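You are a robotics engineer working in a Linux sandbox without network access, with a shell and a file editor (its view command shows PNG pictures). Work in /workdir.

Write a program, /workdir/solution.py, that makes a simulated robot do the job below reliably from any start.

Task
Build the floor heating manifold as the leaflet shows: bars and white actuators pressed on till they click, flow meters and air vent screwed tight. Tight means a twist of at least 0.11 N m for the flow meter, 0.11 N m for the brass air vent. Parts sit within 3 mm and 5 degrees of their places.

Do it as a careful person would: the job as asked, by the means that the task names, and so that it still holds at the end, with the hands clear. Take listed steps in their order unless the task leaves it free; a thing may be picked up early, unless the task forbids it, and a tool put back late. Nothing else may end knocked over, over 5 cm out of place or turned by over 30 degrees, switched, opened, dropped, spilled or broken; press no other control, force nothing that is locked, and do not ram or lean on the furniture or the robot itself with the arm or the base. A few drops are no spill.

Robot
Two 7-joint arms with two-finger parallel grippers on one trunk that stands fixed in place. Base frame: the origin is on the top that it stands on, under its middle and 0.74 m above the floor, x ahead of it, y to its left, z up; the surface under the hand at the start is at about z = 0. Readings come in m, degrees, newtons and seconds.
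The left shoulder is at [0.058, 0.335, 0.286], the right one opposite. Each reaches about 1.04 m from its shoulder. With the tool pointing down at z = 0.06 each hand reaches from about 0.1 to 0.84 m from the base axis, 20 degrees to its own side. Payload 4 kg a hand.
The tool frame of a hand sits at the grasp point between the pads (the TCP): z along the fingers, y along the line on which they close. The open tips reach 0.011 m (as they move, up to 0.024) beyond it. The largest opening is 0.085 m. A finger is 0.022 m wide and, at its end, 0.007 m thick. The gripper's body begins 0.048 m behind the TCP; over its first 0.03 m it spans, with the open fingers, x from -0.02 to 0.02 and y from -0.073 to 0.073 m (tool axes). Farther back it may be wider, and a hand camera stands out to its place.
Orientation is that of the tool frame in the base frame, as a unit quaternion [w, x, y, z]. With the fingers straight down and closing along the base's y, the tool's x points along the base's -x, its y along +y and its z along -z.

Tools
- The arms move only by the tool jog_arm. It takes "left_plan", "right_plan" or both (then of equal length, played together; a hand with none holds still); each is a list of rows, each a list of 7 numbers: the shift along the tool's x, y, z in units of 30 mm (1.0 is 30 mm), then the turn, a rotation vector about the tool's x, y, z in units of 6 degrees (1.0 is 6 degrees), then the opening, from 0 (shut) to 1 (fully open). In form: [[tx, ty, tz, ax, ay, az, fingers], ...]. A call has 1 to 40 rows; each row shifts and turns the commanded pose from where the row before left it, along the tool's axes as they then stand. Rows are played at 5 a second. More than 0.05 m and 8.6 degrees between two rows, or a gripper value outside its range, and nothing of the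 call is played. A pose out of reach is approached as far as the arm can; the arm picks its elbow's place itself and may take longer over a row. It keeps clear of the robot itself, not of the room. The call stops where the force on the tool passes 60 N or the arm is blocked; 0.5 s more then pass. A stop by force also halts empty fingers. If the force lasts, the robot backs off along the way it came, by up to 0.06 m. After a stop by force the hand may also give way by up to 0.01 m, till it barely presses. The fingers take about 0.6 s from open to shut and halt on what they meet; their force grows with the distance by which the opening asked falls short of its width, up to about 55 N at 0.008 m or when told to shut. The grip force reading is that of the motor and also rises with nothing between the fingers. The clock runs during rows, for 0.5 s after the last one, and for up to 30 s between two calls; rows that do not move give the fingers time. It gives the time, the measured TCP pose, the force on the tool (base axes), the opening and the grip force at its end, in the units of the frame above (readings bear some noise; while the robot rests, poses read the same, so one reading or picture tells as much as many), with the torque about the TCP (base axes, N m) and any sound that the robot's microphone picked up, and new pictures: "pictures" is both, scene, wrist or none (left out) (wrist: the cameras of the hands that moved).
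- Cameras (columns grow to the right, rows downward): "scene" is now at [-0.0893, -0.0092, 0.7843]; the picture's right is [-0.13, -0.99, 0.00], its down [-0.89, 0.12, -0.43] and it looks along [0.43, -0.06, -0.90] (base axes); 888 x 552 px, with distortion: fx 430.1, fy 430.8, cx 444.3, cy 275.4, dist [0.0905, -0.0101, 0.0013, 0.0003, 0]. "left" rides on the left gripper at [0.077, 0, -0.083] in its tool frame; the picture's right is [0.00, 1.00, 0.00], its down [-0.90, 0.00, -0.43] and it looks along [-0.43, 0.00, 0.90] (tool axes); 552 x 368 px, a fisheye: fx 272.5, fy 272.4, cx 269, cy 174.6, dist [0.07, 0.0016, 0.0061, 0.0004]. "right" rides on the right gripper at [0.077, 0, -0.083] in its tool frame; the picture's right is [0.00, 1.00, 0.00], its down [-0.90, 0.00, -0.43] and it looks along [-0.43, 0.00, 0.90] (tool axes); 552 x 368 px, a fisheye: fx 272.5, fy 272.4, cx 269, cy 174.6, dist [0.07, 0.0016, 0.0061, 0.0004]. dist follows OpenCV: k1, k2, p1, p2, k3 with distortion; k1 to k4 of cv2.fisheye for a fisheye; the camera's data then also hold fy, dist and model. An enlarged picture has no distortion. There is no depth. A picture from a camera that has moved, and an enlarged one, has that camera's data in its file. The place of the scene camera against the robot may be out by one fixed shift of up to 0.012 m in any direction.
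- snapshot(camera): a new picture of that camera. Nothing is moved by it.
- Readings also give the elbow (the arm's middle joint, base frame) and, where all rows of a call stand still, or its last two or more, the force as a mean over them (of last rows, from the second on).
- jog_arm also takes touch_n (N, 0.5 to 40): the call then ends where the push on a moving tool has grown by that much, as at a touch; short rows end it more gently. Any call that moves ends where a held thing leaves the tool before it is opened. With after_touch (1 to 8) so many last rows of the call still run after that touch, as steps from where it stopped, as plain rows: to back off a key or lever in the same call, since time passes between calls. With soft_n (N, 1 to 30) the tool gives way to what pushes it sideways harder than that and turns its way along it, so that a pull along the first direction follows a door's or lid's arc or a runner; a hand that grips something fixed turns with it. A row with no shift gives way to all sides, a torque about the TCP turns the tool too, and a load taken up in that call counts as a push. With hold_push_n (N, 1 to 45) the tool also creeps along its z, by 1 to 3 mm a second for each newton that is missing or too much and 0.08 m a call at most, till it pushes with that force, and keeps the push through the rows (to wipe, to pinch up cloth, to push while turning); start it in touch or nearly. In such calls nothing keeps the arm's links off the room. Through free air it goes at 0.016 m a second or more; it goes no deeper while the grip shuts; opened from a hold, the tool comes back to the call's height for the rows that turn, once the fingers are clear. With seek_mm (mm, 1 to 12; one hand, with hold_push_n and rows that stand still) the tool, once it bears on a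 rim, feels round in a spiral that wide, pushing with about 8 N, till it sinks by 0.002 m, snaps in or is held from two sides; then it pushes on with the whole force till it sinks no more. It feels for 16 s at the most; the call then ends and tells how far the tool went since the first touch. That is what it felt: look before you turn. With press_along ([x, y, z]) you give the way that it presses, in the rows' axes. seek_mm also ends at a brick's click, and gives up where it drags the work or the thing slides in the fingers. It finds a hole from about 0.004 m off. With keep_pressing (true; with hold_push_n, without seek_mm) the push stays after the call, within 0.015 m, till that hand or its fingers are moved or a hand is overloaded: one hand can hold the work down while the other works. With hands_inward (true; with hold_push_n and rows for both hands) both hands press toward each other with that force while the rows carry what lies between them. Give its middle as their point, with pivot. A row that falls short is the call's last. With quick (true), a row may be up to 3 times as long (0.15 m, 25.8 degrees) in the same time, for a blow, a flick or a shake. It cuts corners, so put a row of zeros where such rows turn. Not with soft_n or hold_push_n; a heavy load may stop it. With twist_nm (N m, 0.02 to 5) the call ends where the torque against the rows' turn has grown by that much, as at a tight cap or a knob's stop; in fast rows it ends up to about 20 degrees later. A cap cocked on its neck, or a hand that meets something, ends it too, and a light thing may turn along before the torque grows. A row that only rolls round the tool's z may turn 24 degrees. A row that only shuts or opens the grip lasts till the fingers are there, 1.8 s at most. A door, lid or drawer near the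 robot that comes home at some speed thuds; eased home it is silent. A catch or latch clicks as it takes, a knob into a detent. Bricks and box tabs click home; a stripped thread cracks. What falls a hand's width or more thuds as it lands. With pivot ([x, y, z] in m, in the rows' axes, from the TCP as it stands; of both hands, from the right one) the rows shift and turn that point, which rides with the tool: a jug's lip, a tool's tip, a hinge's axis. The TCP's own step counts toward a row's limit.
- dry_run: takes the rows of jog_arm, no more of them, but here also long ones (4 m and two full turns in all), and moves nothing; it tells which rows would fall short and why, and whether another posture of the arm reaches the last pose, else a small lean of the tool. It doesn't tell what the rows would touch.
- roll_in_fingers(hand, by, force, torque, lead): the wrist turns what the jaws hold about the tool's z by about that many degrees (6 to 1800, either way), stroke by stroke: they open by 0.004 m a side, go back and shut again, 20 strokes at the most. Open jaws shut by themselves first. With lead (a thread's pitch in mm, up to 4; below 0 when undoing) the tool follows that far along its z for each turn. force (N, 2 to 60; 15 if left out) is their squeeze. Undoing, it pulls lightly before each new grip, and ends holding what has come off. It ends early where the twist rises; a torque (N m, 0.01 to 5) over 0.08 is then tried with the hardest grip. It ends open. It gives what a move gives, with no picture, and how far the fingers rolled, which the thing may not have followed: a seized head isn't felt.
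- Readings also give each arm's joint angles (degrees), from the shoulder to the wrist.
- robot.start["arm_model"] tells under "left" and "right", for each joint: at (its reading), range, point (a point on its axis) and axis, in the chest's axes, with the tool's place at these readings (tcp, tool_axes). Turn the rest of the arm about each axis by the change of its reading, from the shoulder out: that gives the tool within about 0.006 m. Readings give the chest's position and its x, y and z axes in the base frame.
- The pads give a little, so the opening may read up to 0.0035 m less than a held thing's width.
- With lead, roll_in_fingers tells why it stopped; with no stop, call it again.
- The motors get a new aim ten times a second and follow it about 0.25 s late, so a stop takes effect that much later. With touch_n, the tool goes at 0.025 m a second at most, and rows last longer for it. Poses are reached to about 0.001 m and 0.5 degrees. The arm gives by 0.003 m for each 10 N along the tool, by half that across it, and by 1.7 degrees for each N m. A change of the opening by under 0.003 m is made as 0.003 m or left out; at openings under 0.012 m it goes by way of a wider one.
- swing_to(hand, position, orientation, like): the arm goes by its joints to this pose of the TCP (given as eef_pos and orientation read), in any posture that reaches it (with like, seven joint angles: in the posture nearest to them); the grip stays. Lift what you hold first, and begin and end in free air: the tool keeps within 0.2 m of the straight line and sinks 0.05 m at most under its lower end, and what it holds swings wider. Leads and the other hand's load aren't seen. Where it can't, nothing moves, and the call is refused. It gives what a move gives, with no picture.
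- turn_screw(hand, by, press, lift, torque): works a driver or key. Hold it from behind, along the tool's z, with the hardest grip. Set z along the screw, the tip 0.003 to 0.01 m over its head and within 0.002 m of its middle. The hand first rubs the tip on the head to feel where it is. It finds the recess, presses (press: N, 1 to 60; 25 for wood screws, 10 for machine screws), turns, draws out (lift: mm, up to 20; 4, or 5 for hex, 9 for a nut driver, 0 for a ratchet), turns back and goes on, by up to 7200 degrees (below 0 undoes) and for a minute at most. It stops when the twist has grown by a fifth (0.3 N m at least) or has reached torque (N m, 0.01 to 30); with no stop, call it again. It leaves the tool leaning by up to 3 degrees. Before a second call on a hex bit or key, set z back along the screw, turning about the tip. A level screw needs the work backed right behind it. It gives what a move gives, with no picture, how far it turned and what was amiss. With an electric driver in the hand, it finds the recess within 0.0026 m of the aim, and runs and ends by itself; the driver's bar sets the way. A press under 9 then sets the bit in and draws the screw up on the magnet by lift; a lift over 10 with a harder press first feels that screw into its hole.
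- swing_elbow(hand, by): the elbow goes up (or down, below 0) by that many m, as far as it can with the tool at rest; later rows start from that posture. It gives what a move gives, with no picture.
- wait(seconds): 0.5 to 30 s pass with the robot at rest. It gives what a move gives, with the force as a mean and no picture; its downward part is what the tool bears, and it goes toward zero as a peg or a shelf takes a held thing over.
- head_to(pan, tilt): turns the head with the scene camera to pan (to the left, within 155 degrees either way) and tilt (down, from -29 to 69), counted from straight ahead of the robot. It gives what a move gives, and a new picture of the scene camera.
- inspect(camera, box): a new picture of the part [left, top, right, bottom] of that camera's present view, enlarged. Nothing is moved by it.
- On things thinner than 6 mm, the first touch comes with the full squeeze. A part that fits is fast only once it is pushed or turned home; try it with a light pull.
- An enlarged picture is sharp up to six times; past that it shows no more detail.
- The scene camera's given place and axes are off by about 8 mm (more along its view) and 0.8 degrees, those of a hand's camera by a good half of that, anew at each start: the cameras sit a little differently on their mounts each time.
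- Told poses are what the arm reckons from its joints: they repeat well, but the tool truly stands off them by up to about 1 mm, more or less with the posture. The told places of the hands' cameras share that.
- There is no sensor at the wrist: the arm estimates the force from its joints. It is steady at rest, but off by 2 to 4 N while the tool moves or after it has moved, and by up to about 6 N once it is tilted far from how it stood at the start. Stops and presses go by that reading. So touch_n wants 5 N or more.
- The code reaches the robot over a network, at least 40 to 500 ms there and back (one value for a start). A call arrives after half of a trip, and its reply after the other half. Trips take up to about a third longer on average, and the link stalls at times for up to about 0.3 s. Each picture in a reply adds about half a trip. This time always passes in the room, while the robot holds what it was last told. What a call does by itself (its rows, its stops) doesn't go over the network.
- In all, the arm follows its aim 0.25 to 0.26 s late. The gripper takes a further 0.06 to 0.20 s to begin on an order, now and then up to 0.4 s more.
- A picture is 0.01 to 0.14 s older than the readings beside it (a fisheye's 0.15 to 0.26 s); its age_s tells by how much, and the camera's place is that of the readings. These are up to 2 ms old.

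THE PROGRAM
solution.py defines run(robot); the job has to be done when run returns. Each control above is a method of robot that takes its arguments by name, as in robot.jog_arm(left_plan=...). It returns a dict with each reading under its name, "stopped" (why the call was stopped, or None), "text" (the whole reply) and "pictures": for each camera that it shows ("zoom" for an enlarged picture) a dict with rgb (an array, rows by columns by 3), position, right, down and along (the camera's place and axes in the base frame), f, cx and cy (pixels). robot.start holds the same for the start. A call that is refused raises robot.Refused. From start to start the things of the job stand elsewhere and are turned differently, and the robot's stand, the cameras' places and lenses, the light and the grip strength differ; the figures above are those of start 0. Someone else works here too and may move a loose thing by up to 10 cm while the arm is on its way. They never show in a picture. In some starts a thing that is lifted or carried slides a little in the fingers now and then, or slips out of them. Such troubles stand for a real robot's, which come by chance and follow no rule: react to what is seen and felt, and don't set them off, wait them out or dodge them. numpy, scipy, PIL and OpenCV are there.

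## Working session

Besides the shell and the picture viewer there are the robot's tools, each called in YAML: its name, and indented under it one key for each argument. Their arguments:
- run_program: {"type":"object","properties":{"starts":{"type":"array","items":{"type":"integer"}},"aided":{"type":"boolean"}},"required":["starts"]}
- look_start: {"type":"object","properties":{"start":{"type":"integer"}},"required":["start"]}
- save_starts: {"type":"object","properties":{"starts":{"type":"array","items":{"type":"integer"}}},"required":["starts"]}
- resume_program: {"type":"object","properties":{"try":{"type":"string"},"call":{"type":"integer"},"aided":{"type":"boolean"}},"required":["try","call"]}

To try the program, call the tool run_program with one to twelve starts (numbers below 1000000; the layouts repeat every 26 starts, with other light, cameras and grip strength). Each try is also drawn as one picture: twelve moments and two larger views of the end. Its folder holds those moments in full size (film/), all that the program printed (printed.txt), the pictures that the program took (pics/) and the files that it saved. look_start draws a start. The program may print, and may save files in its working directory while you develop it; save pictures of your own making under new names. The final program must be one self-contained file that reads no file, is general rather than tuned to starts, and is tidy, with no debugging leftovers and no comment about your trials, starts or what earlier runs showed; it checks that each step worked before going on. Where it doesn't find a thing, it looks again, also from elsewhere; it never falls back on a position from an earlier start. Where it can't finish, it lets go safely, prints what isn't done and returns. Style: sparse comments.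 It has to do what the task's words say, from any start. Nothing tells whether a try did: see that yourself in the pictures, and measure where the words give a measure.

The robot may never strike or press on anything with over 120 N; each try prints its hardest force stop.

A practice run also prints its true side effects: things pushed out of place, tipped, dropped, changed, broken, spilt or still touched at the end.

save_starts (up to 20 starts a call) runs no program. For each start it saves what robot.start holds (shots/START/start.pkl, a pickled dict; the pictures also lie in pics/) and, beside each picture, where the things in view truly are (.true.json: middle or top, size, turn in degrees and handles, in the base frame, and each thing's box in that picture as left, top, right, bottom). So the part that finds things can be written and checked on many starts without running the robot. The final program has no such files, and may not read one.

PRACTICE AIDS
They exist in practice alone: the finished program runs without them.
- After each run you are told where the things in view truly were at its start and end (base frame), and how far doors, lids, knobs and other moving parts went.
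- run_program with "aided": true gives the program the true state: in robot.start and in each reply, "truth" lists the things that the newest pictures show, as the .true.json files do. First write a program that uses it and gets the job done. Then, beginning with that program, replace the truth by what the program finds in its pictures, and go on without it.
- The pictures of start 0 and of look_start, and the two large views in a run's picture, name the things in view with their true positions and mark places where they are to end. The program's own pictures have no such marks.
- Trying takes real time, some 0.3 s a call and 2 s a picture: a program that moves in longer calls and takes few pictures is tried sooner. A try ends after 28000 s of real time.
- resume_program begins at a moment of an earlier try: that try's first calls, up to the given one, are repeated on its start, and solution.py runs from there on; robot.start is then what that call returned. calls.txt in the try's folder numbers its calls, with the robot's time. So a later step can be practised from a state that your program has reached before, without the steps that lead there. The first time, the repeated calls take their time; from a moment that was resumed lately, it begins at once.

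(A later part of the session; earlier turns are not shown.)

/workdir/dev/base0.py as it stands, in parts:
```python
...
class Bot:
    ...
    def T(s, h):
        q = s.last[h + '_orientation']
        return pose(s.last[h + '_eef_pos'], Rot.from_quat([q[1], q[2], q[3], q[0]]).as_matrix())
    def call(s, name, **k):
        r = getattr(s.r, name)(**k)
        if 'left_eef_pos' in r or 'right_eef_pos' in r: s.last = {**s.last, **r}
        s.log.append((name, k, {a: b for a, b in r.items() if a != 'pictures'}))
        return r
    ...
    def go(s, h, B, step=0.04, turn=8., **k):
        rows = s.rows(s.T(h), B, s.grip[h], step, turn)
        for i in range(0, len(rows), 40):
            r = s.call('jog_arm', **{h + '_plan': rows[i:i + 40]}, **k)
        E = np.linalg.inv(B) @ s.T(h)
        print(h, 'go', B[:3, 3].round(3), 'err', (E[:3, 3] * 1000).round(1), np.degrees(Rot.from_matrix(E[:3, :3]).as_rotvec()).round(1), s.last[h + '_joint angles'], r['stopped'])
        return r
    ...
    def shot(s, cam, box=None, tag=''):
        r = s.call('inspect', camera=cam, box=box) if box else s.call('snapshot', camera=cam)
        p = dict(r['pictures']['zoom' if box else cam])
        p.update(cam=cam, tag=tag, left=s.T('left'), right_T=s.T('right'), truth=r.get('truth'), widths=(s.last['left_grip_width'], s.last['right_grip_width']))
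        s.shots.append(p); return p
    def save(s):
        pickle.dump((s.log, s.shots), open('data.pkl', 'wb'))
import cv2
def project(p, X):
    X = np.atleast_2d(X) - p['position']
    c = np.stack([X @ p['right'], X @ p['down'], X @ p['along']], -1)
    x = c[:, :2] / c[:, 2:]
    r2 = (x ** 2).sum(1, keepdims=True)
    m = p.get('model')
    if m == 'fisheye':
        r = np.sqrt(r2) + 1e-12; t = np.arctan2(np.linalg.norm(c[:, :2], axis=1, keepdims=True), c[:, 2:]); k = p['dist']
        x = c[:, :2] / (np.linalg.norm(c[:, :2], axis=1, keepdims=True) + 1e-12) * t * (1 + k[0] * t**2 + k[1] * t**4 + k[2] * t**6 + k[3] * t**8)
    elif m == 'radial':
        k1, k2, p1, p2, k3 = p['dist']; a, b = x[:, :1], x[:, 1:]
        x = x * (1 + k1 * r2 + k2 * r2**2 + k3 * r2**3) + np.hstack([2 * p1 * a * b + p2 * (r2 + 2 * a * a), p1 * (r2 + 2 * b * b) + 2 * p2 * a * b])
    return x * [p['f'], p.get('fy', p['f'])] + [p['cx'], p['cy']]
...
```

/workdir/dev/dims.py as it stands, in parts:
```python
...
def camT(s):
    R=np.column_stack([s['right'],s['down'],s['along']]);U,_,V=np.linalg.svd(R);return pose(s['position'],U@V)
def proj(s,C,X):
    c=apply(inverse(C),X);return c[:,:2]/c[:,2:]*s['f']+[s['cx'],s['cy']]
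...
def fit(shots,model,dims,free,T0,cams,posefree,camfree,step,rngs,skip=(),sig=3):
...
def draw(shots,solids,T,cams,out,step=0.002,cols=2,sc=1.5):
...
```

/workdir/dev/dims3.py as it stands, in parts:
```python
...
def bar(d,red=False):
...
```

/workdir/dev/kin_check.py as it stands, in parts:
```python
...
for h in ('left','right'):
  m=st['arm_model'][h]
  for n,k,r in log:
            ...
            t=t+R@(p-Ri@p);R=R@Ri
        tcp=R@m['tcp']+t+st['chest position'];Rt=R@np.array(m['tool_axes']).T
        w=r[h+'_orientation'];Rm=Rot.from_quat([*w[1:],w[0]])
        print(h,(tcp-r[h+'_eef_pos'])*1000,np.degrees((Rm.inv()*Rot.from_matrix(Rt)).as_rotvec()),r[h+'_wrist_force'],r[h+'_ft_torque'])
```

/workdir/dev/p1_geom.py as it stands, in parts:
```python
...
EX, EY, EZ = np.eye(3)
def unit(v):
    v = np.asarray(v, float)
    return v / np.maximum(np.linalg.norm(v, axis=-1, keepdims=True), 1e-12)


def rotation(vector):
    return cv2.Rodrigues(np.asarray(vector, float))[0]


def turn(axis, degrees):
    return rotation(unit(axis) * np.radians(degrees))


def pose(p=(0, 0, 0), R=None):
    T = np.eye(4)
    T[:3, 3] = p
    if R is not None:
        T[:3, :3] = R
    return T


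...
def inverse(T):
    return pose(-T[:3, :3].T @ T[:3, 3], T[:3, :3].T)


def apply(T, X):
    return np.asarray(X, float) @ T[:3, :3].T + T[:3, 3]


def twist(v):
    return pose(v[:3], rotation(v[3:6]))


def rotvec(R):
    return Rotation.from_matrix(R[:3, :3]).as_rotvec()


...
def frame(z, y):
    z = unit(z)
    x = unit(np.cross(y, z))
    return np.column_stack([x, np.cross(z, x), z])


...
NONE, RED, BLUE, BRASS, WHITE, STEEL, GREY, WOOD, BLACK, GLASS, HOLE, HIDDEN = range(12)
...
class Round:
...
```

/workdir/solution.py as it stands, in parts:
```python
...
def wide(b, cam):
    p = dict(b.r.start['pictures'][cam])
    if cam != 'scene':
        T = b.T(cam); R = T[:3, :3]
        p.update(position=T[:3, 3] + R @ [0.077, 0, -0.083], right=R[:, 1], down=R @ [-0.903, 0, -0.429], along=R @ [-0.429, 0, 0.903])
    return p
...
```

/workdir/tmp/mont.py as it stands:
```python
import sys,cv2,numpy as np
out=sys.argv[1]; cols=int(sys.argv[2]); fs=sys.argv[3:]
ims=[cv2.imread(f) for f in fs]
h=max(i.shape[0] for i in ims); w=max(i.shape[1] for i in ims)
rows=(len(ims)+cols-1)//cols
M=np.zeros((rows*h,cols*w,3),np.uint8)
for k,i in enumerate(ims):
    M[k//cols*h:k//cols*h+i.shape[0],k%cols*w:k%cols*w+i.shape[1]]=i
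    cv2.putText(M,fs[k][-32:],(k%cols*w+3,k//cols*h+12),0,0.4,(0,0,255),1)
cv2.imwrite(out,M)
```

View /workdir/tmp/m.png

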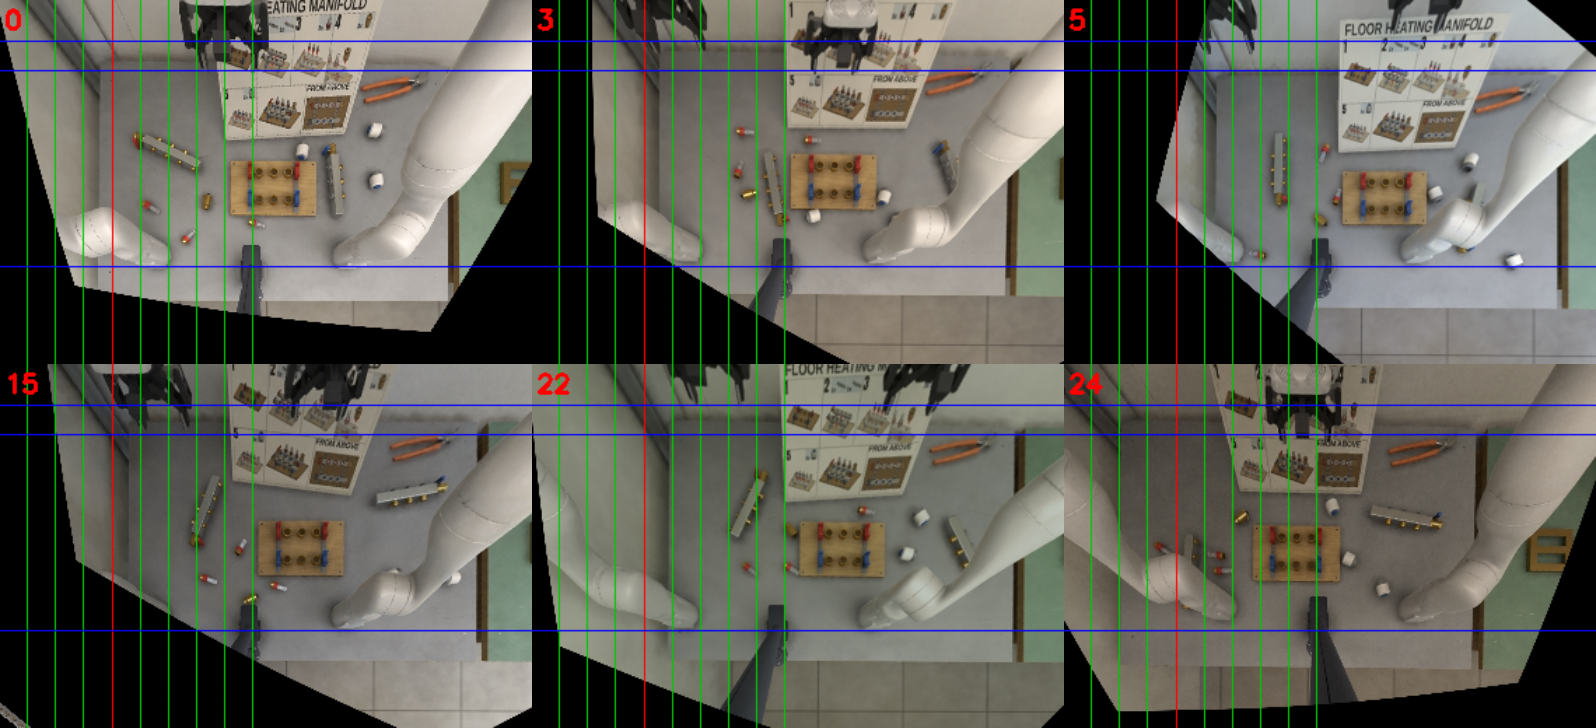

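```bash
cd /workdir
cat > dev/p2_arm.py <<'E'


# ---------------------------------------------------------------- kinematics

def about(axis, radians):
    K = np.cross(np.eye(3), axis)
    s, c = np.sin(radians)[:, None, None], np.cos(radians)[:, None, None]
    return np.eye(3) + s * K + (1 - c) * (K @ K)


def zyz(R, branch):
    b = branch * np.arccos(np.clip(R[:, 2, 2], -1, 1))
    a = np.arctan2(branch * R[:, 1, 2], branch * R[:, 0, 2])
    rest = (about(EZ, a) @ about(EY, b)).transpose(0, 2, 1) @ R
    return np.column_stack([a, b, np.arctan2(rest[:, 1, 0], rest[:, 0, 0])])


class Arm:
    """Forward and inverse kinematics of one arm; joint angles in degrees, any number of postures at once."""

    def __init__(self, model, chest):
        self.lo, self.hi = np.array(model['range'], float).T
        self.points, self.axes = apply(chest, model['point']), unit(model['axis']) @ chest[:3, :3].T
        axes = np.array(model['tool_axes'], float)
        self.tool = chest @ pose(model['tcp'], frame(axes[2], axes[1]))
        points, axes, tool = self.chain(-np.array([model['at']], float))
        self.points, self.axes, self.tool = points[0], axes[0], tool[0]
        self.signs = np.sign(self.axes[:, 1] + self.axes[:, 2])
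        self.shoulder = np.array([*self.points[0, :2], self.points[1, 2]])
        heights = [*self.points[[1, 3, 5], 2], self.tool[2, 3]]
        self.upper, self.fore, self.hand = np.diff(heights)

    def chain(self, Q):
        Q = np.radians(Q)
        R, t = np.tile(np.eye(3), (len(Q), 1, 1)), np.zeros((len(Q), 3))
        points, axes = [], []
        for i in range(7):
            points.append(R @ self.points[i] + t)
            axes.append(R @ self.axes[i])
            R = R @ about(self.axes[i], Q[:, i])
            t = points[-1] - R @ self.points[i]
        T = np.tile(np.eye(4), (len(Q), 1, 1))
        T[:, :3, :3], T[:, :3, 3] = R, t
        return np.stack(points, 1), np.stack(axes, 1), T @ self.tool

    def fk(self, q):
        return self.chain(np.array([q], float))[2][0]

    def track(self, Q, goals, rounds=5):
        """Least joint motion from Q to the goal poses, and whether each got there."""
        goals = np.broadcast_to(goals, (len(Q), 4, 4))
        for _ in range(rounds + 1):
            points, axes, T = self.chain(Q)
            spin = Rotation.from_matrix(goals[:, :3, :3] @ T[:, :3, :3].transpose(0, 2, 1)).as_rotvec()
            error = np.hstack([goals[:, :3, 3] - T[:, :3, 3], 0.3 * spin])
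            J = np.concatenate([np.cross(axes, T[:, None, :3, 3] - points), 0.3 * axes], 2)
            step = J @ np.linalg.solve(J.transpose(0, 2, 1) @ J + 1e-5 * np.eye(6), error[..., None])
            Q = Q + np.clip(np.degrees(step[..., 0]), -15, 15)
        return Q, np.linalg.norm(error, axis=1) < 3e-4

    def room(self, Q):
        return np.minimum(Q - self.lo, self.hi - Q).min(-1)

    def postures(self, goals, swivels=(0, 12, -12, 25, -25, 42, -42, 60, -60)):
        """Postures that reach the goal poses: the index of the goal, the joint angles and a measure of strain."""
        goals = np.array(goals).reshape(-1, 4, 4)
        index, swivel, shoulder, wrist = (a.ravel() for a in np.meshgrid(
            np.arange(len(goals)), np.radians(swivels), (1, -1), (1, -1), indexing='ij'))
        reach = goals[index, :3, 3] - self.hand * goals[index, :3, 2] - self.shoulder
        d, u = np.linalg.norm(reach, axis=1), unit(reach)
        side = unit(np.cross(EZ, u))
        up = np.cos(swivel)[:, None] * np.cross(u, side) + np.sin(swivel)[:, None] * side
        lift = np.arccos(np.clip((self.upper ** 2 + d * d - self.fore ** 2) / (2 * self.upper * d), -1, 1))
        bend = np.arccos(np.clip((d * d - self.upper ** 2 - self.fore ** 2) / (2 * self.upper * self.fore), -1, 1))
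        z, y = np.cos(lift)[:, None] * u + np.sin(lift)[:, None] * up, np.cross(up, u)
        upper = np.stack([np.cross(y, z), y, z], 2)
        hand = (upper @ about(EY, bend)).transpose(0, 2, 1) @ goals[index, :3, :3] @ self.tool[:3, :3].T
        Q = np.degrees(np.column_stack([zyz(upper, shoulder), bend, zyz(hand, wrist)])) * self.signs
        keep = (bend > 0.2) & (self.room(Q) > -4) & (np.abs(Q[:, [0, 2]]) < 150).all(1)
        if not keep.any():
            return index[keep], Q[keep], swivel[keep]
        index, swivel = index[keep], swivel[keep]
        Q, reached = self.track(Q[keep], goals[index])
        strain = (np.degrees(swivel) / 45) ** 2 + (Q[:, 2] / 90) ** 2 + (Q[:, 4] / 130) ** 2 + 0.5 * (Q[:, 5] < 0)
        strain += (np.maximum(0, 1 - np.minimum(Q - self.lo, self.hi - Q) / 20) ** 2).sum(1)
        strain += np.maximum(0, 1 - np.abs(Q[:, 5]) / 20)
        keep = reached & (self.room(Q) > 2.5)
        return index[keep], Q[keep], strain[keep]
E
cat > dev/explore.py <<'E'

import pickle
DOWN = np.diag([-1., 1, -1])
def down(x, y, z, yaw=0, pitch=0):
    return pose([x, y, z], turn(EZ, yaw) @ DOWN @ turn(EY, pitch))
def project(p, X):
    X = np.atleast_2d(X) - p['position']
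    c = np.stack([X @ p['right'], X @ p['down'], X @ p['along']], -1)
    x = c[:, :2] / c[:, 2:]
    r2 = (x ** 2).sum(1, keepdims=True)
    m = p.get('model')
    if m == 'fisheye':
        t = np.arctan2(np.linalg.norm(c[:, :2], axis=1, keepdims=True), c[:, 2:]); k = p['dist']
        x = c[:, :2] / (np.linalg.norm(c[:, :2], axis=1, keepdims=True) + 1e-12) * t * (1 + k[0] * t**2 + k[1] * t**4 + k[2] * t**6 + k[3] * t**8)
    elif m == 'radial':
        k1, k2, p1, p2, k3 = p['dist']; a, b = x[:, :1], x[:, 1:]
        x = x * (1 + k1 * r2 + k2 * r2**2 + k3 * r2**3) + np.hstack([2 * p1 * a * b + p2 * (r2 + 2 * a * a), p1 * (r2 + 2 * b * b) + 2 * p2 * a * b])
    return x * [p['f'], p.get('fy', p['f'])] + [p['cx'], p['cy']]
def aim(P, dist, yaw, pitch=0, off=12):
    R = down(0, 0, 0, yaw, pitch)[:3, :3]
    d = R @ [-np.sin(np.radians(off)), 0, np.cos(np.radians(off))]
    return pose(np.array(P) - d * dist - R @ [0.077, 0, -0.083], R)
class Bot:
    def __init__(s, robot):
        s.r = robot; s.last = dict(robot.start); s.log = []; s.shots = []
        s.grip = {h: min(1., s.last[h + '_grip_width'] / .085) for h in ('left', 'right')}
        st = robot.start if 'arm_model' in robot.start else pickle.load(open('/workdir/shots/0/start.pkl', 'rb'))
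        s.st = st
        s.arm = {h: Arm(st['arm_model'][h], pose(st['chest position'])) for h in s.grip}
    def T(s, h):
        q = s.last[h + '_orientation']
        return pose(s.last[h + '_eef_pos'], Rotation.from_quat([q[1], q[2], q[3], q[0]]).as_matrix())
    def q(s, h): return np.array(s.last[h + '_joint angles'])
    def call(s, name, **k):
        r = getattr(s.r, name)(**k)
        if 'left_eef_pos' in r or 'right_eef_pos' in r: s.last = {**s.last, **r}
        s.log.append((name, k, {a: b for a, b in r.items() if a != 'pictures'}))
        return r
    def report(s, h, what, B, r):
        E = inverse(B) @ s.T(h)
        extra = [l for l in r['text'].split('\n') if not l.startswith(('left_', 'right_', 'chest', 'head pan', 'time_s'))]
        print(f"{len(s.log)} {s.last['time_s']:.1f} {h} {what}", (s.T(h)[:3, 3] * 1000).round(1), 'err', (E[:3, 3] * 1000).round(1), np.degrees(rotvec(E)).round(1), s.q(h).round().astype(int), 'F', s.last[h + '_wrist_force'], 'M', s.last[h + '_ft_torque'], 'w', s.last[h + '_grip_width'], s.last[h + '_gripper_force'], r['stopped'] or '', *extra)
    def rows(s, A, B, g, step=0.04, turn=8.):
        rv = rotvec(A[:3, :3].T @ B[:3, :3]); d = B[:3, 3] - A[:3, 3]
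        n = int(max(1, np.ceil(np.linalg.norm(d) / step), np.ceil(np.degrees(np.linalg.norm(rv)) / turn)))
        return [[*map(float, (A[:3, :3] @ rotation(rv * i / n)).T @ d / n / 0.03), *map(float, np.degrees(rv) / n / 6), g] for i in range(n)]
    def go(s, h, B, step=0.03, turn=8., **k):
        rows = s.rows(s.T(h), B, s.grip[h], step, turn)
        for i in range(0, len(rows), 40):
            r = s.call('jog_arm', **{h + '_plan': rows[i:i + 40]}, **k)
        s.report(h, 'go', B, r); return r
    def swing(s, h, B, near=0.3):
        i, Q, c = s.arm[h].postures(B)
        if not len(Q): print('unreachable', h, B[:3, 3]); return None
        q = Q[np.argmin(c + near * (((Q - s.q(h)) / 90) ** 2).sum(1))]
        x = Rotation.from_matrix(B[:3, :3]).as_quat()
        try: r = s.call('swing_to', hand=h, position=B[:3, 3].tolist(), orientation=[x[3], *x[:3].tolist()], like=q.tolist())
        except s.r.Refused as e: print('refused', e); return None
        s.report(h, f'swing dq {np.abs(s.q(h) - q).max():.1f}', B, r); return r
    def fingers(s, h, w, n=1):
        s.grip[h] = float(np.clip(w / 0.085, 0, 1)); B = s.T(h)
        r = s.call('jog_arm', **{h + '_plan': [[0, 0, 0, 0, 0, 0, s.grip[h]]] * n}); s.report(h, 'fingers', B, r); return r
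    def shot(s, cam, box=None, tag=''):
        r = s.call('inspect', camera=cam, box=box) if box else s.call('snapshot', camera=cam)
        p = dict(r['pictures']['zoom' if box else cam])
        p.update(cam=cam, tag=tag, tools={h: s.T(h) for h in s.grip}, truth=r.get('truth'), widths={h: s.last[h + '_grip_width'] for h in s.grip})
        s.shots.append(p); return p
    def zoom(s, cam, P, rad, tag=''):
        p = dict(s.st['pictures'][cam]); P = np.array(P, float)
        if cam != 'scene':
            T = s.T(cam); R = T[:3, :3]
            p.update(position=T[:3, 3] + R @ [0.077, 0, -0.083], right=R[:, 1], down=R @ [-0.903, 0, -0.429], along=R @ [-0.429, 0, 0.903])
        d = P - p['position']; u = unit(np.cross(d, p['down'])); v = unit(np.cross(d, u))
        q = project(p, [P + rad * u, P - rad * u, P + rad * v, P - rad * v]); H, W = p['rgb'].shape[:2]
        box = [int(max(0, q[:, 0].min())), int(max(0, q[:, 1].min())), int(min(W, q[:, 0].max())), int(min(H, q[:, 1].max()))]
        if box[2] - box[0] < 10 or box[3] - box[1] < 10: print('out of view'); return None
        z = s.shot(cam, box, tag); z['box'] = box; z['P'] = P
        return z
    def save(s):
        pickle.dump((s.log, s.shots), open('data.pkl', 'wb'))
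np.set_printoptions(suppress=True, linewidth=200)
E
cat dev/p1_geom.py dev/p2_arm.py dev/explore.py > solution.py; cat >> solution.py <<'E'
def run(robot):
    b=Bot(robot)
    try:
        b.swing('right',down(0.3,-0.3,0.25,-90))
        b.swing('left',down(0.33,0.25,0.25,180))
        C=[0.295,-0.076,0.02]
        for yaw,pitch,d in ((180,0,0.25),(90,-20,0.25),(90,25,0.25),(-90,20,0.25),(-90,-10,0.25)):
            b.swing('left',aim(C,d,yaw,pitch)); b.zoom('left',C,0.14,'board')
        for tag,P,yaws,rad,d in (('red',[0.415,0.292,0.018],((160,12),(160,-25),(160,45)),0.14,0.24),('vent',[0.245,0.156,0.015],((-100,12),(-100,-30),(170,20)),0.04,0.17),('meter',[0.168,-0.018,0.012],((-100,12),(-100,45),(170,12),(170,35)),0.04,0.17)):
            for yaw,pitch in yaws:
                if b.swing('left',aim(P,d,yaw,pitch)): b.zoom('left',P,rad,tag)
        H=np.array([0.33,0,0.22])
        A=pose(H,frame([0,-1,-1],EX)); b.swing('left',A@pose([0,0,-.1]))
        B=pose(H,frame([0,1,-1],EX))
        b.swing('right',B@pose([0,0,-.2])); 
        for w in (0.085,0.03):
            b.fingers('left',w)
            b.zoom('right',apply(A,[0,0,-.17]),0.13,'grip')
        b.zoom('scene',apply(A,[0,0,-.2]),0.15,'grip')
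        b.go('left',A)
        b.fingers('right',0.045)
        for d in (0.1,0.07,0.05,0.04,0.03):
            T=B@pose([0,0,-d-0.011])
            print(b.call('dry_run',right_plan=b.rows(b.T('right'),T,b.grip['right']))['text'])
            b.go('right',T,step=0.01)
        b.zoom('scene',H,0.15,'grip')
    finally:
        b.save()
E
python3 - <<'E'
import pickle,time
exec(open('/workdir/solution.py').read())
st=pickle.load(open('/workdir/shots/0/start.pkl','rb'))
for h in ('left','right'):
    a=Arm(st['arm_model'][h],pose(st['chest position']));print(a.points.round(4),a.axes.round(2).tolist(),a.tool.round(3).tolist(),a.upper,a.fore,a.hand)
    t=time.time();i,Q,c=a.postures(a.fk(st[h+'_joint angles']));print(time.time()-t,np.column_stack([Q,c])[np.argsort(c)[:3]].round(1))
E
```

```text
[[0.06   0.3299 0.1575]
 [0.06   0.3352 0.2858]
 [0.06   0.3416 0.4962]
 [0.0599 0.3353 0.7066]
 [0.0599 0.3289 0.9151]
 [0.0599 0.3287 1.0211]
 [0.0599 0.3286 1.1886]] [[0.0, 0.0, -1.0], [0.0, 1.0, 0.0], [0.0, -0.0, 1.0], [0.0, 1.0, -0.0], [0.0, 0.0, 1.0], [0.0, 1.0, -0.0], [-0.0, -0.0, 1.0]] [[-1.0, -0.0, -0.0, 0.06], [0.0, -1.0, -0.0, 0.329], [-0.0, -0.0, 1.0, 1.331], [0.0, 0.0, 0.0, 1.0]] 0.4207874549959912 0.31446525927229474 0.30950009165852155
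0.004467010498046875 [[ -35.1    4.     0.1   91.2   -0.1   84.7 -144.8    0. ]
 [ -90.2   11.4  -66.3   89.8   10.4   85.6 -156.5    0.6]
 [  24.9    5.5   67.3   92.8   -5.2   85.1 -137.3    0.6]]
[[ 0.06   -0.3301  0.1575]
 [ 0.06   -0.3355  0.2858]
 [ 0.0599 -0.3419  0.4962]
 [ 0.06   -0.3355  0.7066]
 [ 0.0601 -0.3291  0.915 ]
 [ 0.0601 -0.3289  1.0209]
 [ 0.0602 -0.3288  1.1883]] [[0.0, 0.0, 1.0], [0.0, 1.0, 0.0], [-0.0, -0.0, -1.0], [-0.0, 1.0, -0.0], [-0.0, -0.0, -1.0], [0.0, 1.0, 0.0], [-0.0, 0.0, -1.0]] [[-1.0, -0.0, 0.0, 0.06], [0.0, -1.0, -0.0, -0.329], [0.0, -0.0, 1.0, 1.33], [0.0, 0.0, 0.0, 1.0]] 0.42082685274535164 0.31431435066293845 0.30950024077821636
0.003702878952026367 [[ 49.6  24.3   0.   67.4  -0.   88.5 130.3   0. ]
 [ 36.6  26.1 -22.5  66.7   9.7  89.1 122.7   0.1]
 [ 63.   24.7  22.6  68.   -9.3  89.1 137.8   0.1]]
```

run_program:
  starts: [0]
  aided: true

```text
start 0: the program ran to its end; ended at 81 s after 44 calls; force stops 0; side effects: none; picture: runs/006_start0/film.png
truly, at the start (base frame, m): red manifold bar middle [0.415, 0.292, 0.018], turned -116.0 degrees; blue manifold bar middle [0.319, -0.288, 0.018], turned -175.0 degrees; flow meter middle [0.168, -0.018, 0.012], turned -105.0 degrees; valve actuator middle [0.321, -0.432, 0.02], turned 5.0 degrees; flow meter middle [0.123, 0.219, 0.012], turned -42.0 degrees; valve actuator middle [0.495, -0.43, 0.02], turned -100.0 degrees; flow meter middle [0.224, 0.349, 0.012], turned -121.0 degrees; valve actuator middle [0.421, -0.175, 0.02], turned 80.0 degrees; brass air vent middle [0.245, 0.156, 0.015], turned 167.0 degrees; manifold leaflet middle [0.576, -0.112, 0.133], turned -86.0 degrees
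truly, at the end (base frame, m): red manifold bar middle [0.415, 0.292, 0.018], turned -116.0 degrees; blue manifold bar middle [0.319, -0.288, 0.018], turned -175.0 degrees; flow meter middle [0.168, -0.018, 0.012], turned -105.0 degrees; valve actuator middle [0.321, -0.432, 0.02], turned 5.0 degrees; flow meter middle [0.123, 0.219, 0.012], turned -42.0 degrees; valve actuator middle [0.495, -0.43, 0.02], turned -100.0 degrees; flow meter middle [0.224, 0.349, 0.012], turned -121.0 degrees; valve actuator middle [0.421, -0.175, 0.02], turned 80.0 degrees; brass air vent middle [0.245, 0.156, 0.015], turned 167.0 degrees; manifold leaflet middle [0.576, -0.112, 0.133], turned -86.0 degrees
0851 0.0 
refused it found no way there; nothing moved
21 66.0 left swing dq 6.9 [330.6  70.8 291. ] err [-0.1  0.6 -0.3] [ 0.2 -0.   0.2] [ 15   4   7 125 -55  59 -64] F [-0.8, 1.0, 3.4] M [0.13, 0.11, -0.02] w 0.0851 0.1 
22 69.1 right swing dq 11.0 [ 330.4 -141.6  361.4] err [-0.1  0.4 -0.1] [ 0.1 -0.1  0.1] [  4  -2  11 116 -45  78 111] F [1.9, -1.0, 0.6] M [-0.04, 0.29, 0.37] w 0.0851 0.1 
23 69.9 left fingers [329.8  70.9 290.9] err [0. 0. 0.] [0. 0. 0.] [ 15   3   7 125 -55  59 -65] F [-0.4, 0.5, 3.6] M [0.29, 0.1, -0.02] w 0.0851 0.0  left joints allow a turn about the tool's z of: [240.0, -110.0]
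25 71.2 left fingers [329.8  70.9 290.9] err [0. 0. 0.] [0. 0. 0.] [ 15   3   7 125 -55  59 -65] F [-0.7, 0.5, 3.6] M [0.3, 0.07, 0.0] w 0.0301 0.1  left joints allow a turn about the tool's z of: [240.0, -110.0]
28 72.9 left go [329.3  -0.5 219.6] err [-0.1 -0.7  0.6] [0.6 0.1 0.2] [ 22  15   0 129 -72  44 -53] F [-0.8, -2.3, 2.8] M [0.57, 0.14, 0.15] w 0.0301 0.0  left joints allow a turn about the tool's z of: [230.0, -120.0]
29 74.1 right fingers [ 330.5 -141.2  361.5] err [0. 0. 0.] [-0.1  0.1 -0. ] [  5  -2  11 116 -45  78 111] F [2.0, -1.4, 0.7] M [-0.05, 0.29, 0.33] w 0.0452 0.1  right joints allow a turn about the tool's z of: [280.0, -60.0]
every row is in reach
31 76.6 right go [328.9 -78.5 298.3] err [-0.1 -1.1  0.1] [ 0.  -0.1 -0.1] [ 11   3   4 124 -54  61 114] F [1.0, -2.1, 0.5] M [0.21, 0.17, 0.24] w 0.0452 0.0  right joints allow a turn about the tool's z of: [290.0, -60.0]
every row is in reach
33 77.8 right go [330.5 -56.7 277.5] err [0.6 0.5 0.2] [ 0.1 -0.1  0.1] [ 13   6   2 126 -58  55 116] F [-1.0, 0.8, 0.9] M [-0.28, -0.11, 0.07] w 0.0452 0.0  right joints allow a turn about the tool's z of: [290.0, -60.0]
every row is in reach
35 78.9 right go [329.5 -43.1 262.7] err [-0.3 -0.5  0.3] [ 0.1  0.3 -0. ] [ 14   8   0 128 -61  52 120] F [0.2, 0.6, 0.0] M [-0.12, 0.06, 0.13] w 0.0452 0.0  right joints allow a turn about the tool's z of: [290.0, -50.0]
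every row is in reach
37 79.8 right go [330.4 -36.3 256.6] err [ 0.2  0.4 -0.5] [-0.1 -0.2 -0.3] [ 15   8   0 128 -62  50 120] F [-0.7, 2.3, 0.8] M [-0.43, -0.02, 0.1] w 0.0452 0.0  right joints allow a turn about the tool's z of: [290.0, -50.0]
every row is in reach
39 80.9 right go [330.2 -28.8 248.5] err [-0.2  0.2  0.5] [ 0.2 -0.1 -0. ] [ 16  10  -1 128 -64  48 121] F [-2.5, 1.3, 0.1] M [-0.09, -0.21, -0.06] w 0.0452 0.0  right joints allow a turn about the tool's z of: [300.0, -50.0]
```

```bash
cd /workdir; head -16 runs/006_start0/printed.txt | sed 's/ F .*//' | cut -c1-150; cat > tmp/sm.py <<'E'
import pickle,cv2,numpy as np,sys
log,shots=pickle.load(open(sys.argv[1]+'/data.pkl','rb'))
if len(sys.argv)<3: print([(i,s['tag'],s['cam']) for i,s in enumerate(shots)]);sys.exit()
cols=int(sys.argv[2]);ix=[int(a) for a in sys.argv[3:]]
M=np.zeros((552*((len(ix)+cols-1)//cols),552*cols,3),np.uint8)
for k,i in enumerate(ix):
    im=shots[i]['rgb'][:,:,::-1];w=im.shape[1];im=im[:,(w-552)//2:(w+552)//2]; M[k//cols*552:k//cols*552+im.shape[0],k%cols*552:k%cols*552+im.shape[1]]=im
cv2.imwrite('tmp/m.png',M)
E
python3 tmp/sm.py runs/006_start0; python3 tmp/sm.py runs/006_start0 3 -4 -3 -1
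```

```text
1 3.2 right swing dq 0.7 [ 299.4 -300.2  249.5] err [-0.2 -0.6  0.5] [-0.   0.2  0.2] [  8  -5   1 123   0  62  83]
2 10.4 left swing dq 12.7 [330.  249.7 250. ] err [0.  0.3 0. ] [0.  0.1 0.2] [  4   1 -13 117   0  62 -16]
3 13.8 left swing dq 0.4 [269.8 -75.9 181. ] err [-0.2 -0.1  0.5] [ 0.   0.1 -0. ] [ 62  27   0  95   0  57 -63]
refused it found no way there; nothing moved
6 21.4 left swing dq 1.8 [295.1  15.  155.4] err [-0.2 -0.1  0.4] [ 0.2 -0.  -0. ] [  9  20 -36 128 -20  20  66]
refused it found no way there; nothing moved
9 32.9 left swing dq 1.2 [294.7 -72.3 182.8] err [ 0.4 -0.3  0.6] [-0.1  0.3  0.3] [  57   23    1  103   -8   46 -140]
11 42.3 left swing dq 1.2 [360.5 311.9 160.3] err [-0.1 -0.1  0.5] [-0.1  0.3  0.1] [ -2   5  -1 135  -9  29  29]
13 45.9 left swing dq 0.5 [452.1 278.7 166.9] err [-0.1 -0.2  0.2] [-0.1  0.   0.2] [11 38  0 85  4 82  9]
unreachable left [0.29615639 0.33525554 0.10614385]
15 54.9 left swing dq 1.6 [235.2  98.7  87.3] err [-0.2  0.3  0.5] [0.1 0.2 0. ] [  62   26    2  125   11   39 -150]
unreachable left [0.24596692 0.16148365 0.10795451]
unreachable left [0.17839934 0.16774349 0.07901553]
17 57.0 left swing dq 0.3 [158.  -75.1  84.1] err [-0.1  0.1  0.7] [0.1 0.1 0. ] [  79   38    0   98    5   55 -163]
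refused it found no way there; nothing moved
19 61.0 left swing dq 0.6 [110.3  -7.1  84.4] err [-0.7 -0.7  0.3] [-0.1  0.1  0. ] [  93   25    1  127   26   28 -105]
[(0, 'board', 'left'), (1, 'board', 'left'), (2, 'board', 'left'), (3, 'board', 'left'), (4, 'board', 'left'), (5, 'red', 'left'), (6, 'red', 'left'), (7, 'vent', 'left'), (8, 'meter', 'left'), (9, 'meter', 'left'), (10, 'grip', 'right'), (11, 'grip', 'right'), (12, 'grip', 'scene'), (13, 'grip', 'scene')]
```

View /workdir/tmp/m.png

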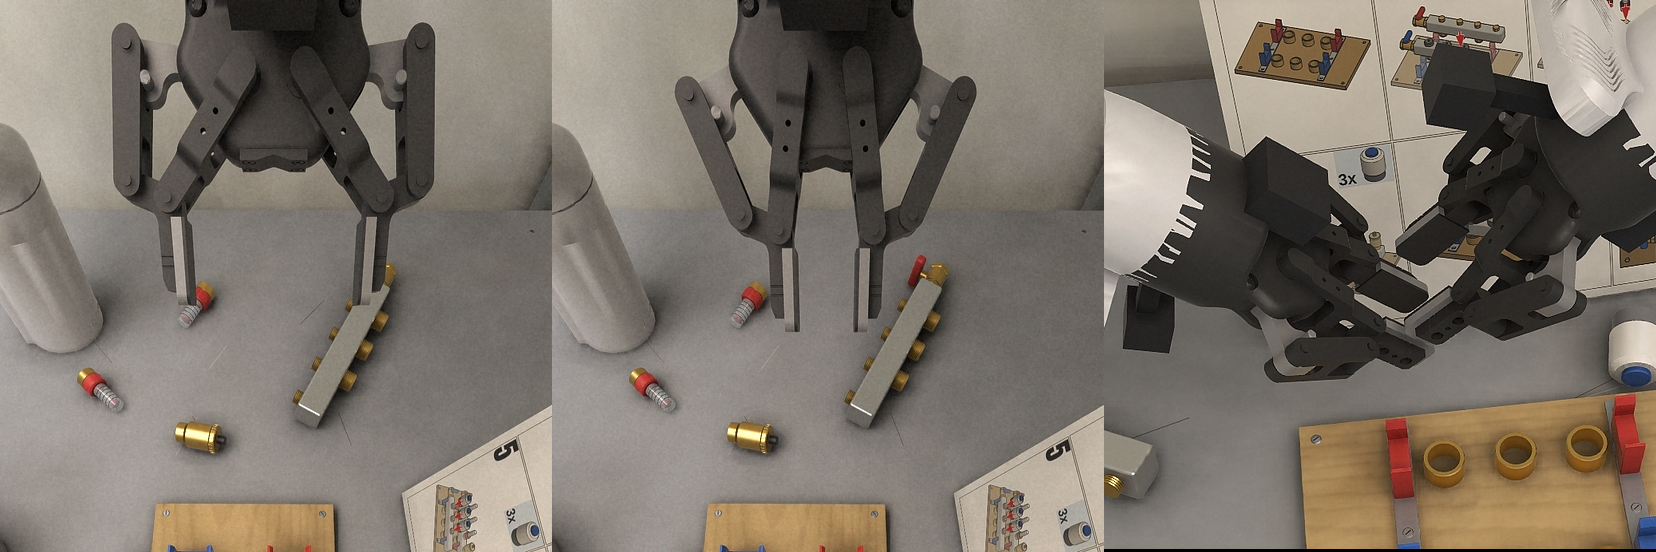

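```bash
cd /workdir; cat > dev/dims4.py <<'E'
from dims import *
from dims3 import bar
log,shots=pickle.load(open('runs/006_start0/data.pkl','rb'))
X=twist(np.r_[np.array([3.87,-0.86,-4.89])*1e-3,np.radians([0.43,-0.26,-0.12])])
ims=[]
for s in shots[10:12]:
    C=camT(s)@X;T=s['tools']['left']
    y,z=np.meshgrid(np.arange(-90,90,.4),np.arange(-130,40,.4))
    uv=proj(s,C,apply(T,np.column_stack([y.ravel()*0+11,y.ravel(),z.ravel()])*1e-3)).reshape(*y.shape,2).astype(np.float32)
    im=cv2.remap(s['rgb'],uv[...,0],uv[...,1],cv2.INTER_CUBIC)[:,:,::-1];im=(255*(im/255.)**.6).astype(np.uint8)
    for a in range(-80,90,20): cv2.line(im,(int((a+90)/.4),0),(int((a+90)/.4),999),(0,0,255) if a==0 else (0,200,0),1)
    for a in range(-120,40,20): cv2.line(im,(0,int((a+130)/.4)),(999,int((a+130)/.4)),(0,0,255) if a==0 else (0,200,0),1)
    ims.append(im)
d=dict(x0=-95,x1=95,y0=-150,y1=150,h=12,sy=79,sl=88,sw=7,sh=15,rx=47,ct=7.3,cw=20.3,ci=16,seat=32,top=54,scr=3.1,sch=.4,scx=83.5,scy=139,p=50,ro=14,ri=11.25,oh=30)
cams={'left':np.eye(4)}
d,T,cams=fit(shots[:3],board,d,[],pose([.2947,-.077,0],turn(EZ,-.3)),cams,[0,1,5],True,0.004,[12,10,8,6,4,3,2])
def meter(d):
    return [Round(BRASS,d['r0'],(0,d['z1'])),Round(RED,d['r1'],(d['z1'],d['z2'])),Round(RED,(d['r1'],d['r2']),(d['z2'],d['z3'])),Round(GLASS,d['r3'],(d['z3'],d['z4']))]
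def vent(d):
    return [Round(BRASS,d['r0'],(0,d['z1'])),Round(BRASS,(d['r0'],d['r1']),(d['z1'],d['z2'])),Round(BRASS,d['r1'],(d['z2'],d['z3'])),Round(BRASS,d['r2'],(d['z3'],d['z4'])),Round(BLACK,d['r3'],(d['z4'],d['z5']))]
d=dict(r=3,w=15,h=15,x0=-89,x1=119,sr=10.5,sl=29,tr=8,tl=22,tr4=8,tl4=22,x4=100,v0=-129,vr=12,nr=12.5,hx=-109,hw=5.5,hl=19,hz0=21,hz1=30.5)
R=turn(EZ,-116)@turn(EX,80);T=pose([.415,.292,.018],R)@pose([.005,0,-.001]);S=shots[5:7];m=lambda d:bar(d,True)
d,T,cams=fit(S,m,d,[],T,cams,[0,1,2,3,4,5],False,0.003,[8,6,4,3])
d,T,cams=fit(S,m,d,['tr','tl','tr4','tl4','x4','x1','x0'],T,cams,[0,1,2,3,4,5],False,0.002,[5,5,4,4,3,3,2],sig=1)
print(np.degrees(np.arccos(T[2,2])))
d=dict(r0=11,r1=12.5,r2=10.5,r3=8,z1=10,z2=22,z3=25,z4=58);S=shots[8:10]
z=turn(EZ,-105)@turn(EY,98)@EZ;T=pose([.168,-.018,.012],frame(z,EZ))@pose([0,0,-.029])
d,T,cams=fit(S,meter,d,[],T,cams,[0,1,2,5],False,0.0015,[22,15,10,8,6,4,3])
d,T,cams=fit(S,meter,d,list(d),T,cams,[0,1,2,3,4,5],False,0.0015,[10,8,6,5,4,4,3,3,2],sig=2);print(np.degrees(np.arccos(T[2,2])))
draw(S[:1],meter(d),T,cams,'tmp/a.png',.001,1,.77)
d=dict(r0=10,r1=14.5,r2=15.5,r3=4.5,z1=11,z2=14,z3=42,z4=47,z5=55);S=shots[7:8]
z=turn(EZ,167)@turn(EY,88)@EZ;T=pose([.245,.156,.0155],frame(-z,EZ))@pose([0,0,-.0275])
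if (camT(S[0])[:3,:3].T@T[:3,2])[0]*0==0: pass
d,T,cams=fit(S,vent,d,[],T,cams,[0,1,5],False,0.0015,[22,15,10,8,6,4,3])
d,T,cams=fit(S,vent,d,list(d),T,cams,[0,1,5],False,0.0015,[14,10,8,6,5,4,4,3,3,2],sig=2)
draw(S[:1],vent(d),T,cams,'tmp/b.png',.001,1,.77)
cv2.imwrite('tmp/m.png',np.hstack(ims+[cv2.imread('tmp/a.png')[:425],cv2.imread('tmp/b.png')[:425]]))
E
python3 dev/dims4.py
```

```text
n 2973 med 0.25000000000002276 {}
 pose [294.98 -74.01   0.  ] [0.   0.   0.09]
  left [-1.5  -1.08 -0.87] [-0.62 -0.21 -0.07]
 per view [0.5, 0.25, 0.25]
n 685 med 0.5000000000000229 {}
 pose [413.75 288.38  15.37] [ 49.14 -77.95 -94.07]
 per view [0.5, 1.0]
n 954 med 0.49999999999997774 {'tr': 7.61, 'tl': 22.41, 'tr4': 8.4, 'tl4': 22.09, 'x4': 99.08, 'x1': 118.12, 'x0': -90.27}
 pose [413.49 287.82  15.69] [ 49.37 -77.96 -94.1 ]
 per view [0.25, 0.5]
79.4522401750938
n 285 med 1.0000000000000049 {}
 pose [174.65  11.23  11.94] [ 97.51 -11.36  -9.88]
 per view [1.0, 1.0]
n 266 med 0.2500000000000024 {'r0': 11.92, 'r1': 11.69, 'r2': 10.75, 'r3': 8.04, 'z1': 9.54, 'z2': 22.25, 'z3': 24.29, 'z4': 56.49}
 pose [175.52  10.26  14.61] [ 96.86 -12.29 -11.04]
 per view [0.5, 0.25]
97.41926044425036
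n 84 med 0.7500000000000193 {}
 pose [218.25 163.26  16.46] [76.8  60.43 58.35]
 per view [0.75]
n 130 med 0.5000000000000011 {'r0': 11.25, 'r1': 14.37, 'r2': 15.2, 'r3': 4.96, 'z1': 9.74, 'z2': 14.04, 'z3': 41.02, 'z4': 45.02, 'z5': 54.75}
 pose [218.41 162.91  16.46] [76.63 60.75 58.67]
 per view [0.5]
```

View /workdir/tmp/m.png

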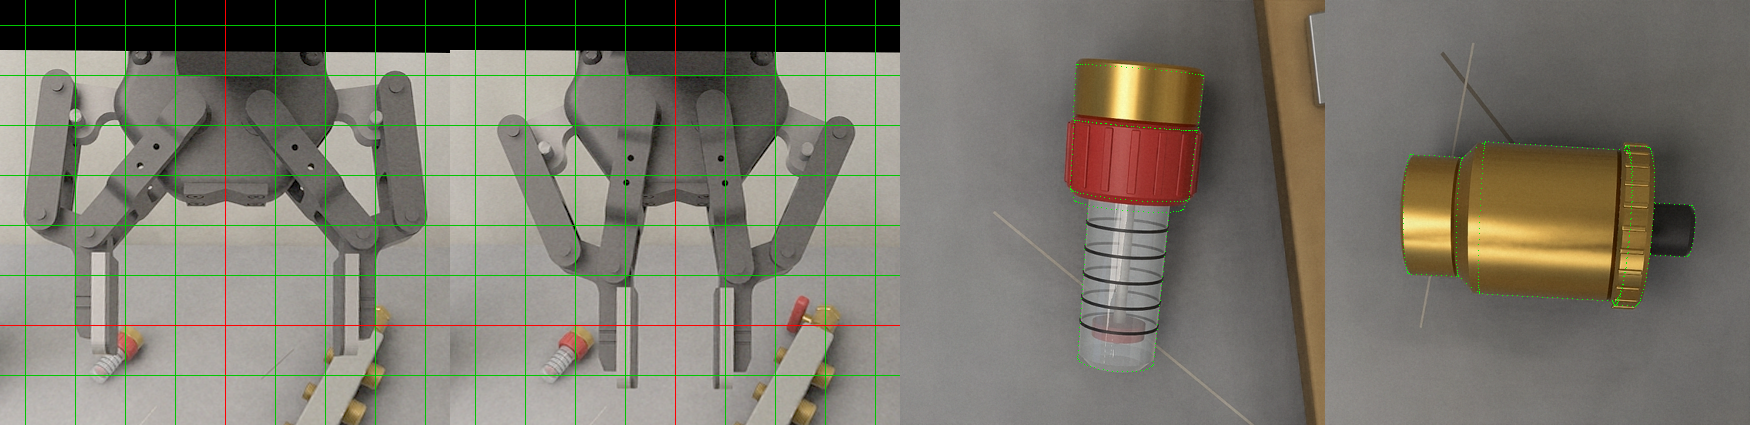

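```bash
cd /workdir
cat > dev/exp1.py <<'E'
BOARD={'left':pose([.295,-.075,0],turn(EZ,-.1)),'right':pose([.2947,-.077,0],turn(EZ,-.2))}
def up(T,z): return pose([0,0,z])@T
def home(b,h): b.swing(h,down(0.33,0.3 if h=='left' else -0.36,0.28,180))
def do_bar(b,A,B,T,row):
    s=1 if A=='left' else -1
    side=np.sign(T[2,1])
    # giver: z into the side that faces up, x along the bar away from the taker
    Rh=frame([0,-s,1],np.array([0,s,1])*side)
    H=pose([.33,0,.17],Rh)
    best=None
    for e in (1,-1):
        GA=pose([.025*e,side*.012,0],frame([0,-side,0],np.cross([0,-side,0],[e,0,0])))
        GB=pose([-.016*e,0,.008],frame(-EZ,np.cross(-EZ,[-e,0,0])))
        c=0
        for h,G in ((A,T@GA),(A,H@GA),(B,H@GB)):
            k=b.arm[h].postures(G)[2]; c+=k.min() if len(k) else 99
        if best is None or c<best[0]: best=(c,GA,GB)
    c,GA,GB=best;print('cost',c)
    b.fingers(A,0.05)
    b.swing(A,up(T@GA,.12)); b.go(A,T@GA@pose([0,0,-.04])); b.go(A,T@GA,step=.01,touch_n=15)
    b.fingers(A,0); b.go(A,up(b.T(A),.12),step=.015)
    b.zoom(A,b.T(A)[:3,3],.07,'heldA')
    b.swing(A,H@GA); b.fingers(B,0.055)
    b.swing(B,H@GB@pose([0,0,-.1])); b.zoom(B,H[:3,3],.12,'preB'); print(b.shots[-1]['truth'][:2], H[:3,3])
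    b.go(B,H@GB@pose([0,0,-.04]));b.go(B,H@GB,step=.01,touch_n=15)
    b.fingers(B,0); b.zoom('scene',H[:3,3],.12,'both'); b.fingers(A,0.05); b.go(A,b.T(A)@pose([0,0,-.08]),step=.02)
    home(b,A)
    G=BOARD[B]@pose([row,0,.047],turn(EZ,-90))@GB
    b.swing(B,up(G,.09)); b.go(B,up(G,.035)); b.zoom('scene',G[:3,3],.1,'above'); print(b.shots[-1]['truth'][:2],(G@inverse(GB))[:3,3])
    b.go(B,up(G,-.003),step=.005,touch_n=8)
    r=b.call('jog_arm',**{B+'_plan':[[0,0,0,0,0,0,0]]*3},hold_push_n=45,seek_mm=4);b.report(B,'seek',G,r)
    b.zoom('scene',G[:3,3],.1,'in'); print(b.shots[-1]['truth'][:2])
    b.fingers(B,0.05); b.go(B,up(G,.12))
    b.zoom('scene',G[:3,3],.1,'in'); print(b.shots[-1]['truth'][:2])
def run(robot):
    b=Bot(robot)
    try:
        home(b,'left');home(b,'right')
        do_bar(b,'right','left',pose([.31475,-.2907,.0175],turn(EZ,-175)@turn(EX,80)),-.047)
        home(b,'left')
        do_bar(b,'left','right',pose([.4135,.2878,.0175],turn(EZ,-116)@turn(EX,80)),.047)
        home(b,'right')
    finally:
        b.save()
E
cat dev/p1_geom.py dev/p2_arm.py dev/explore.py dev/exp1.py > solution.py
```

```text
(no output)
```

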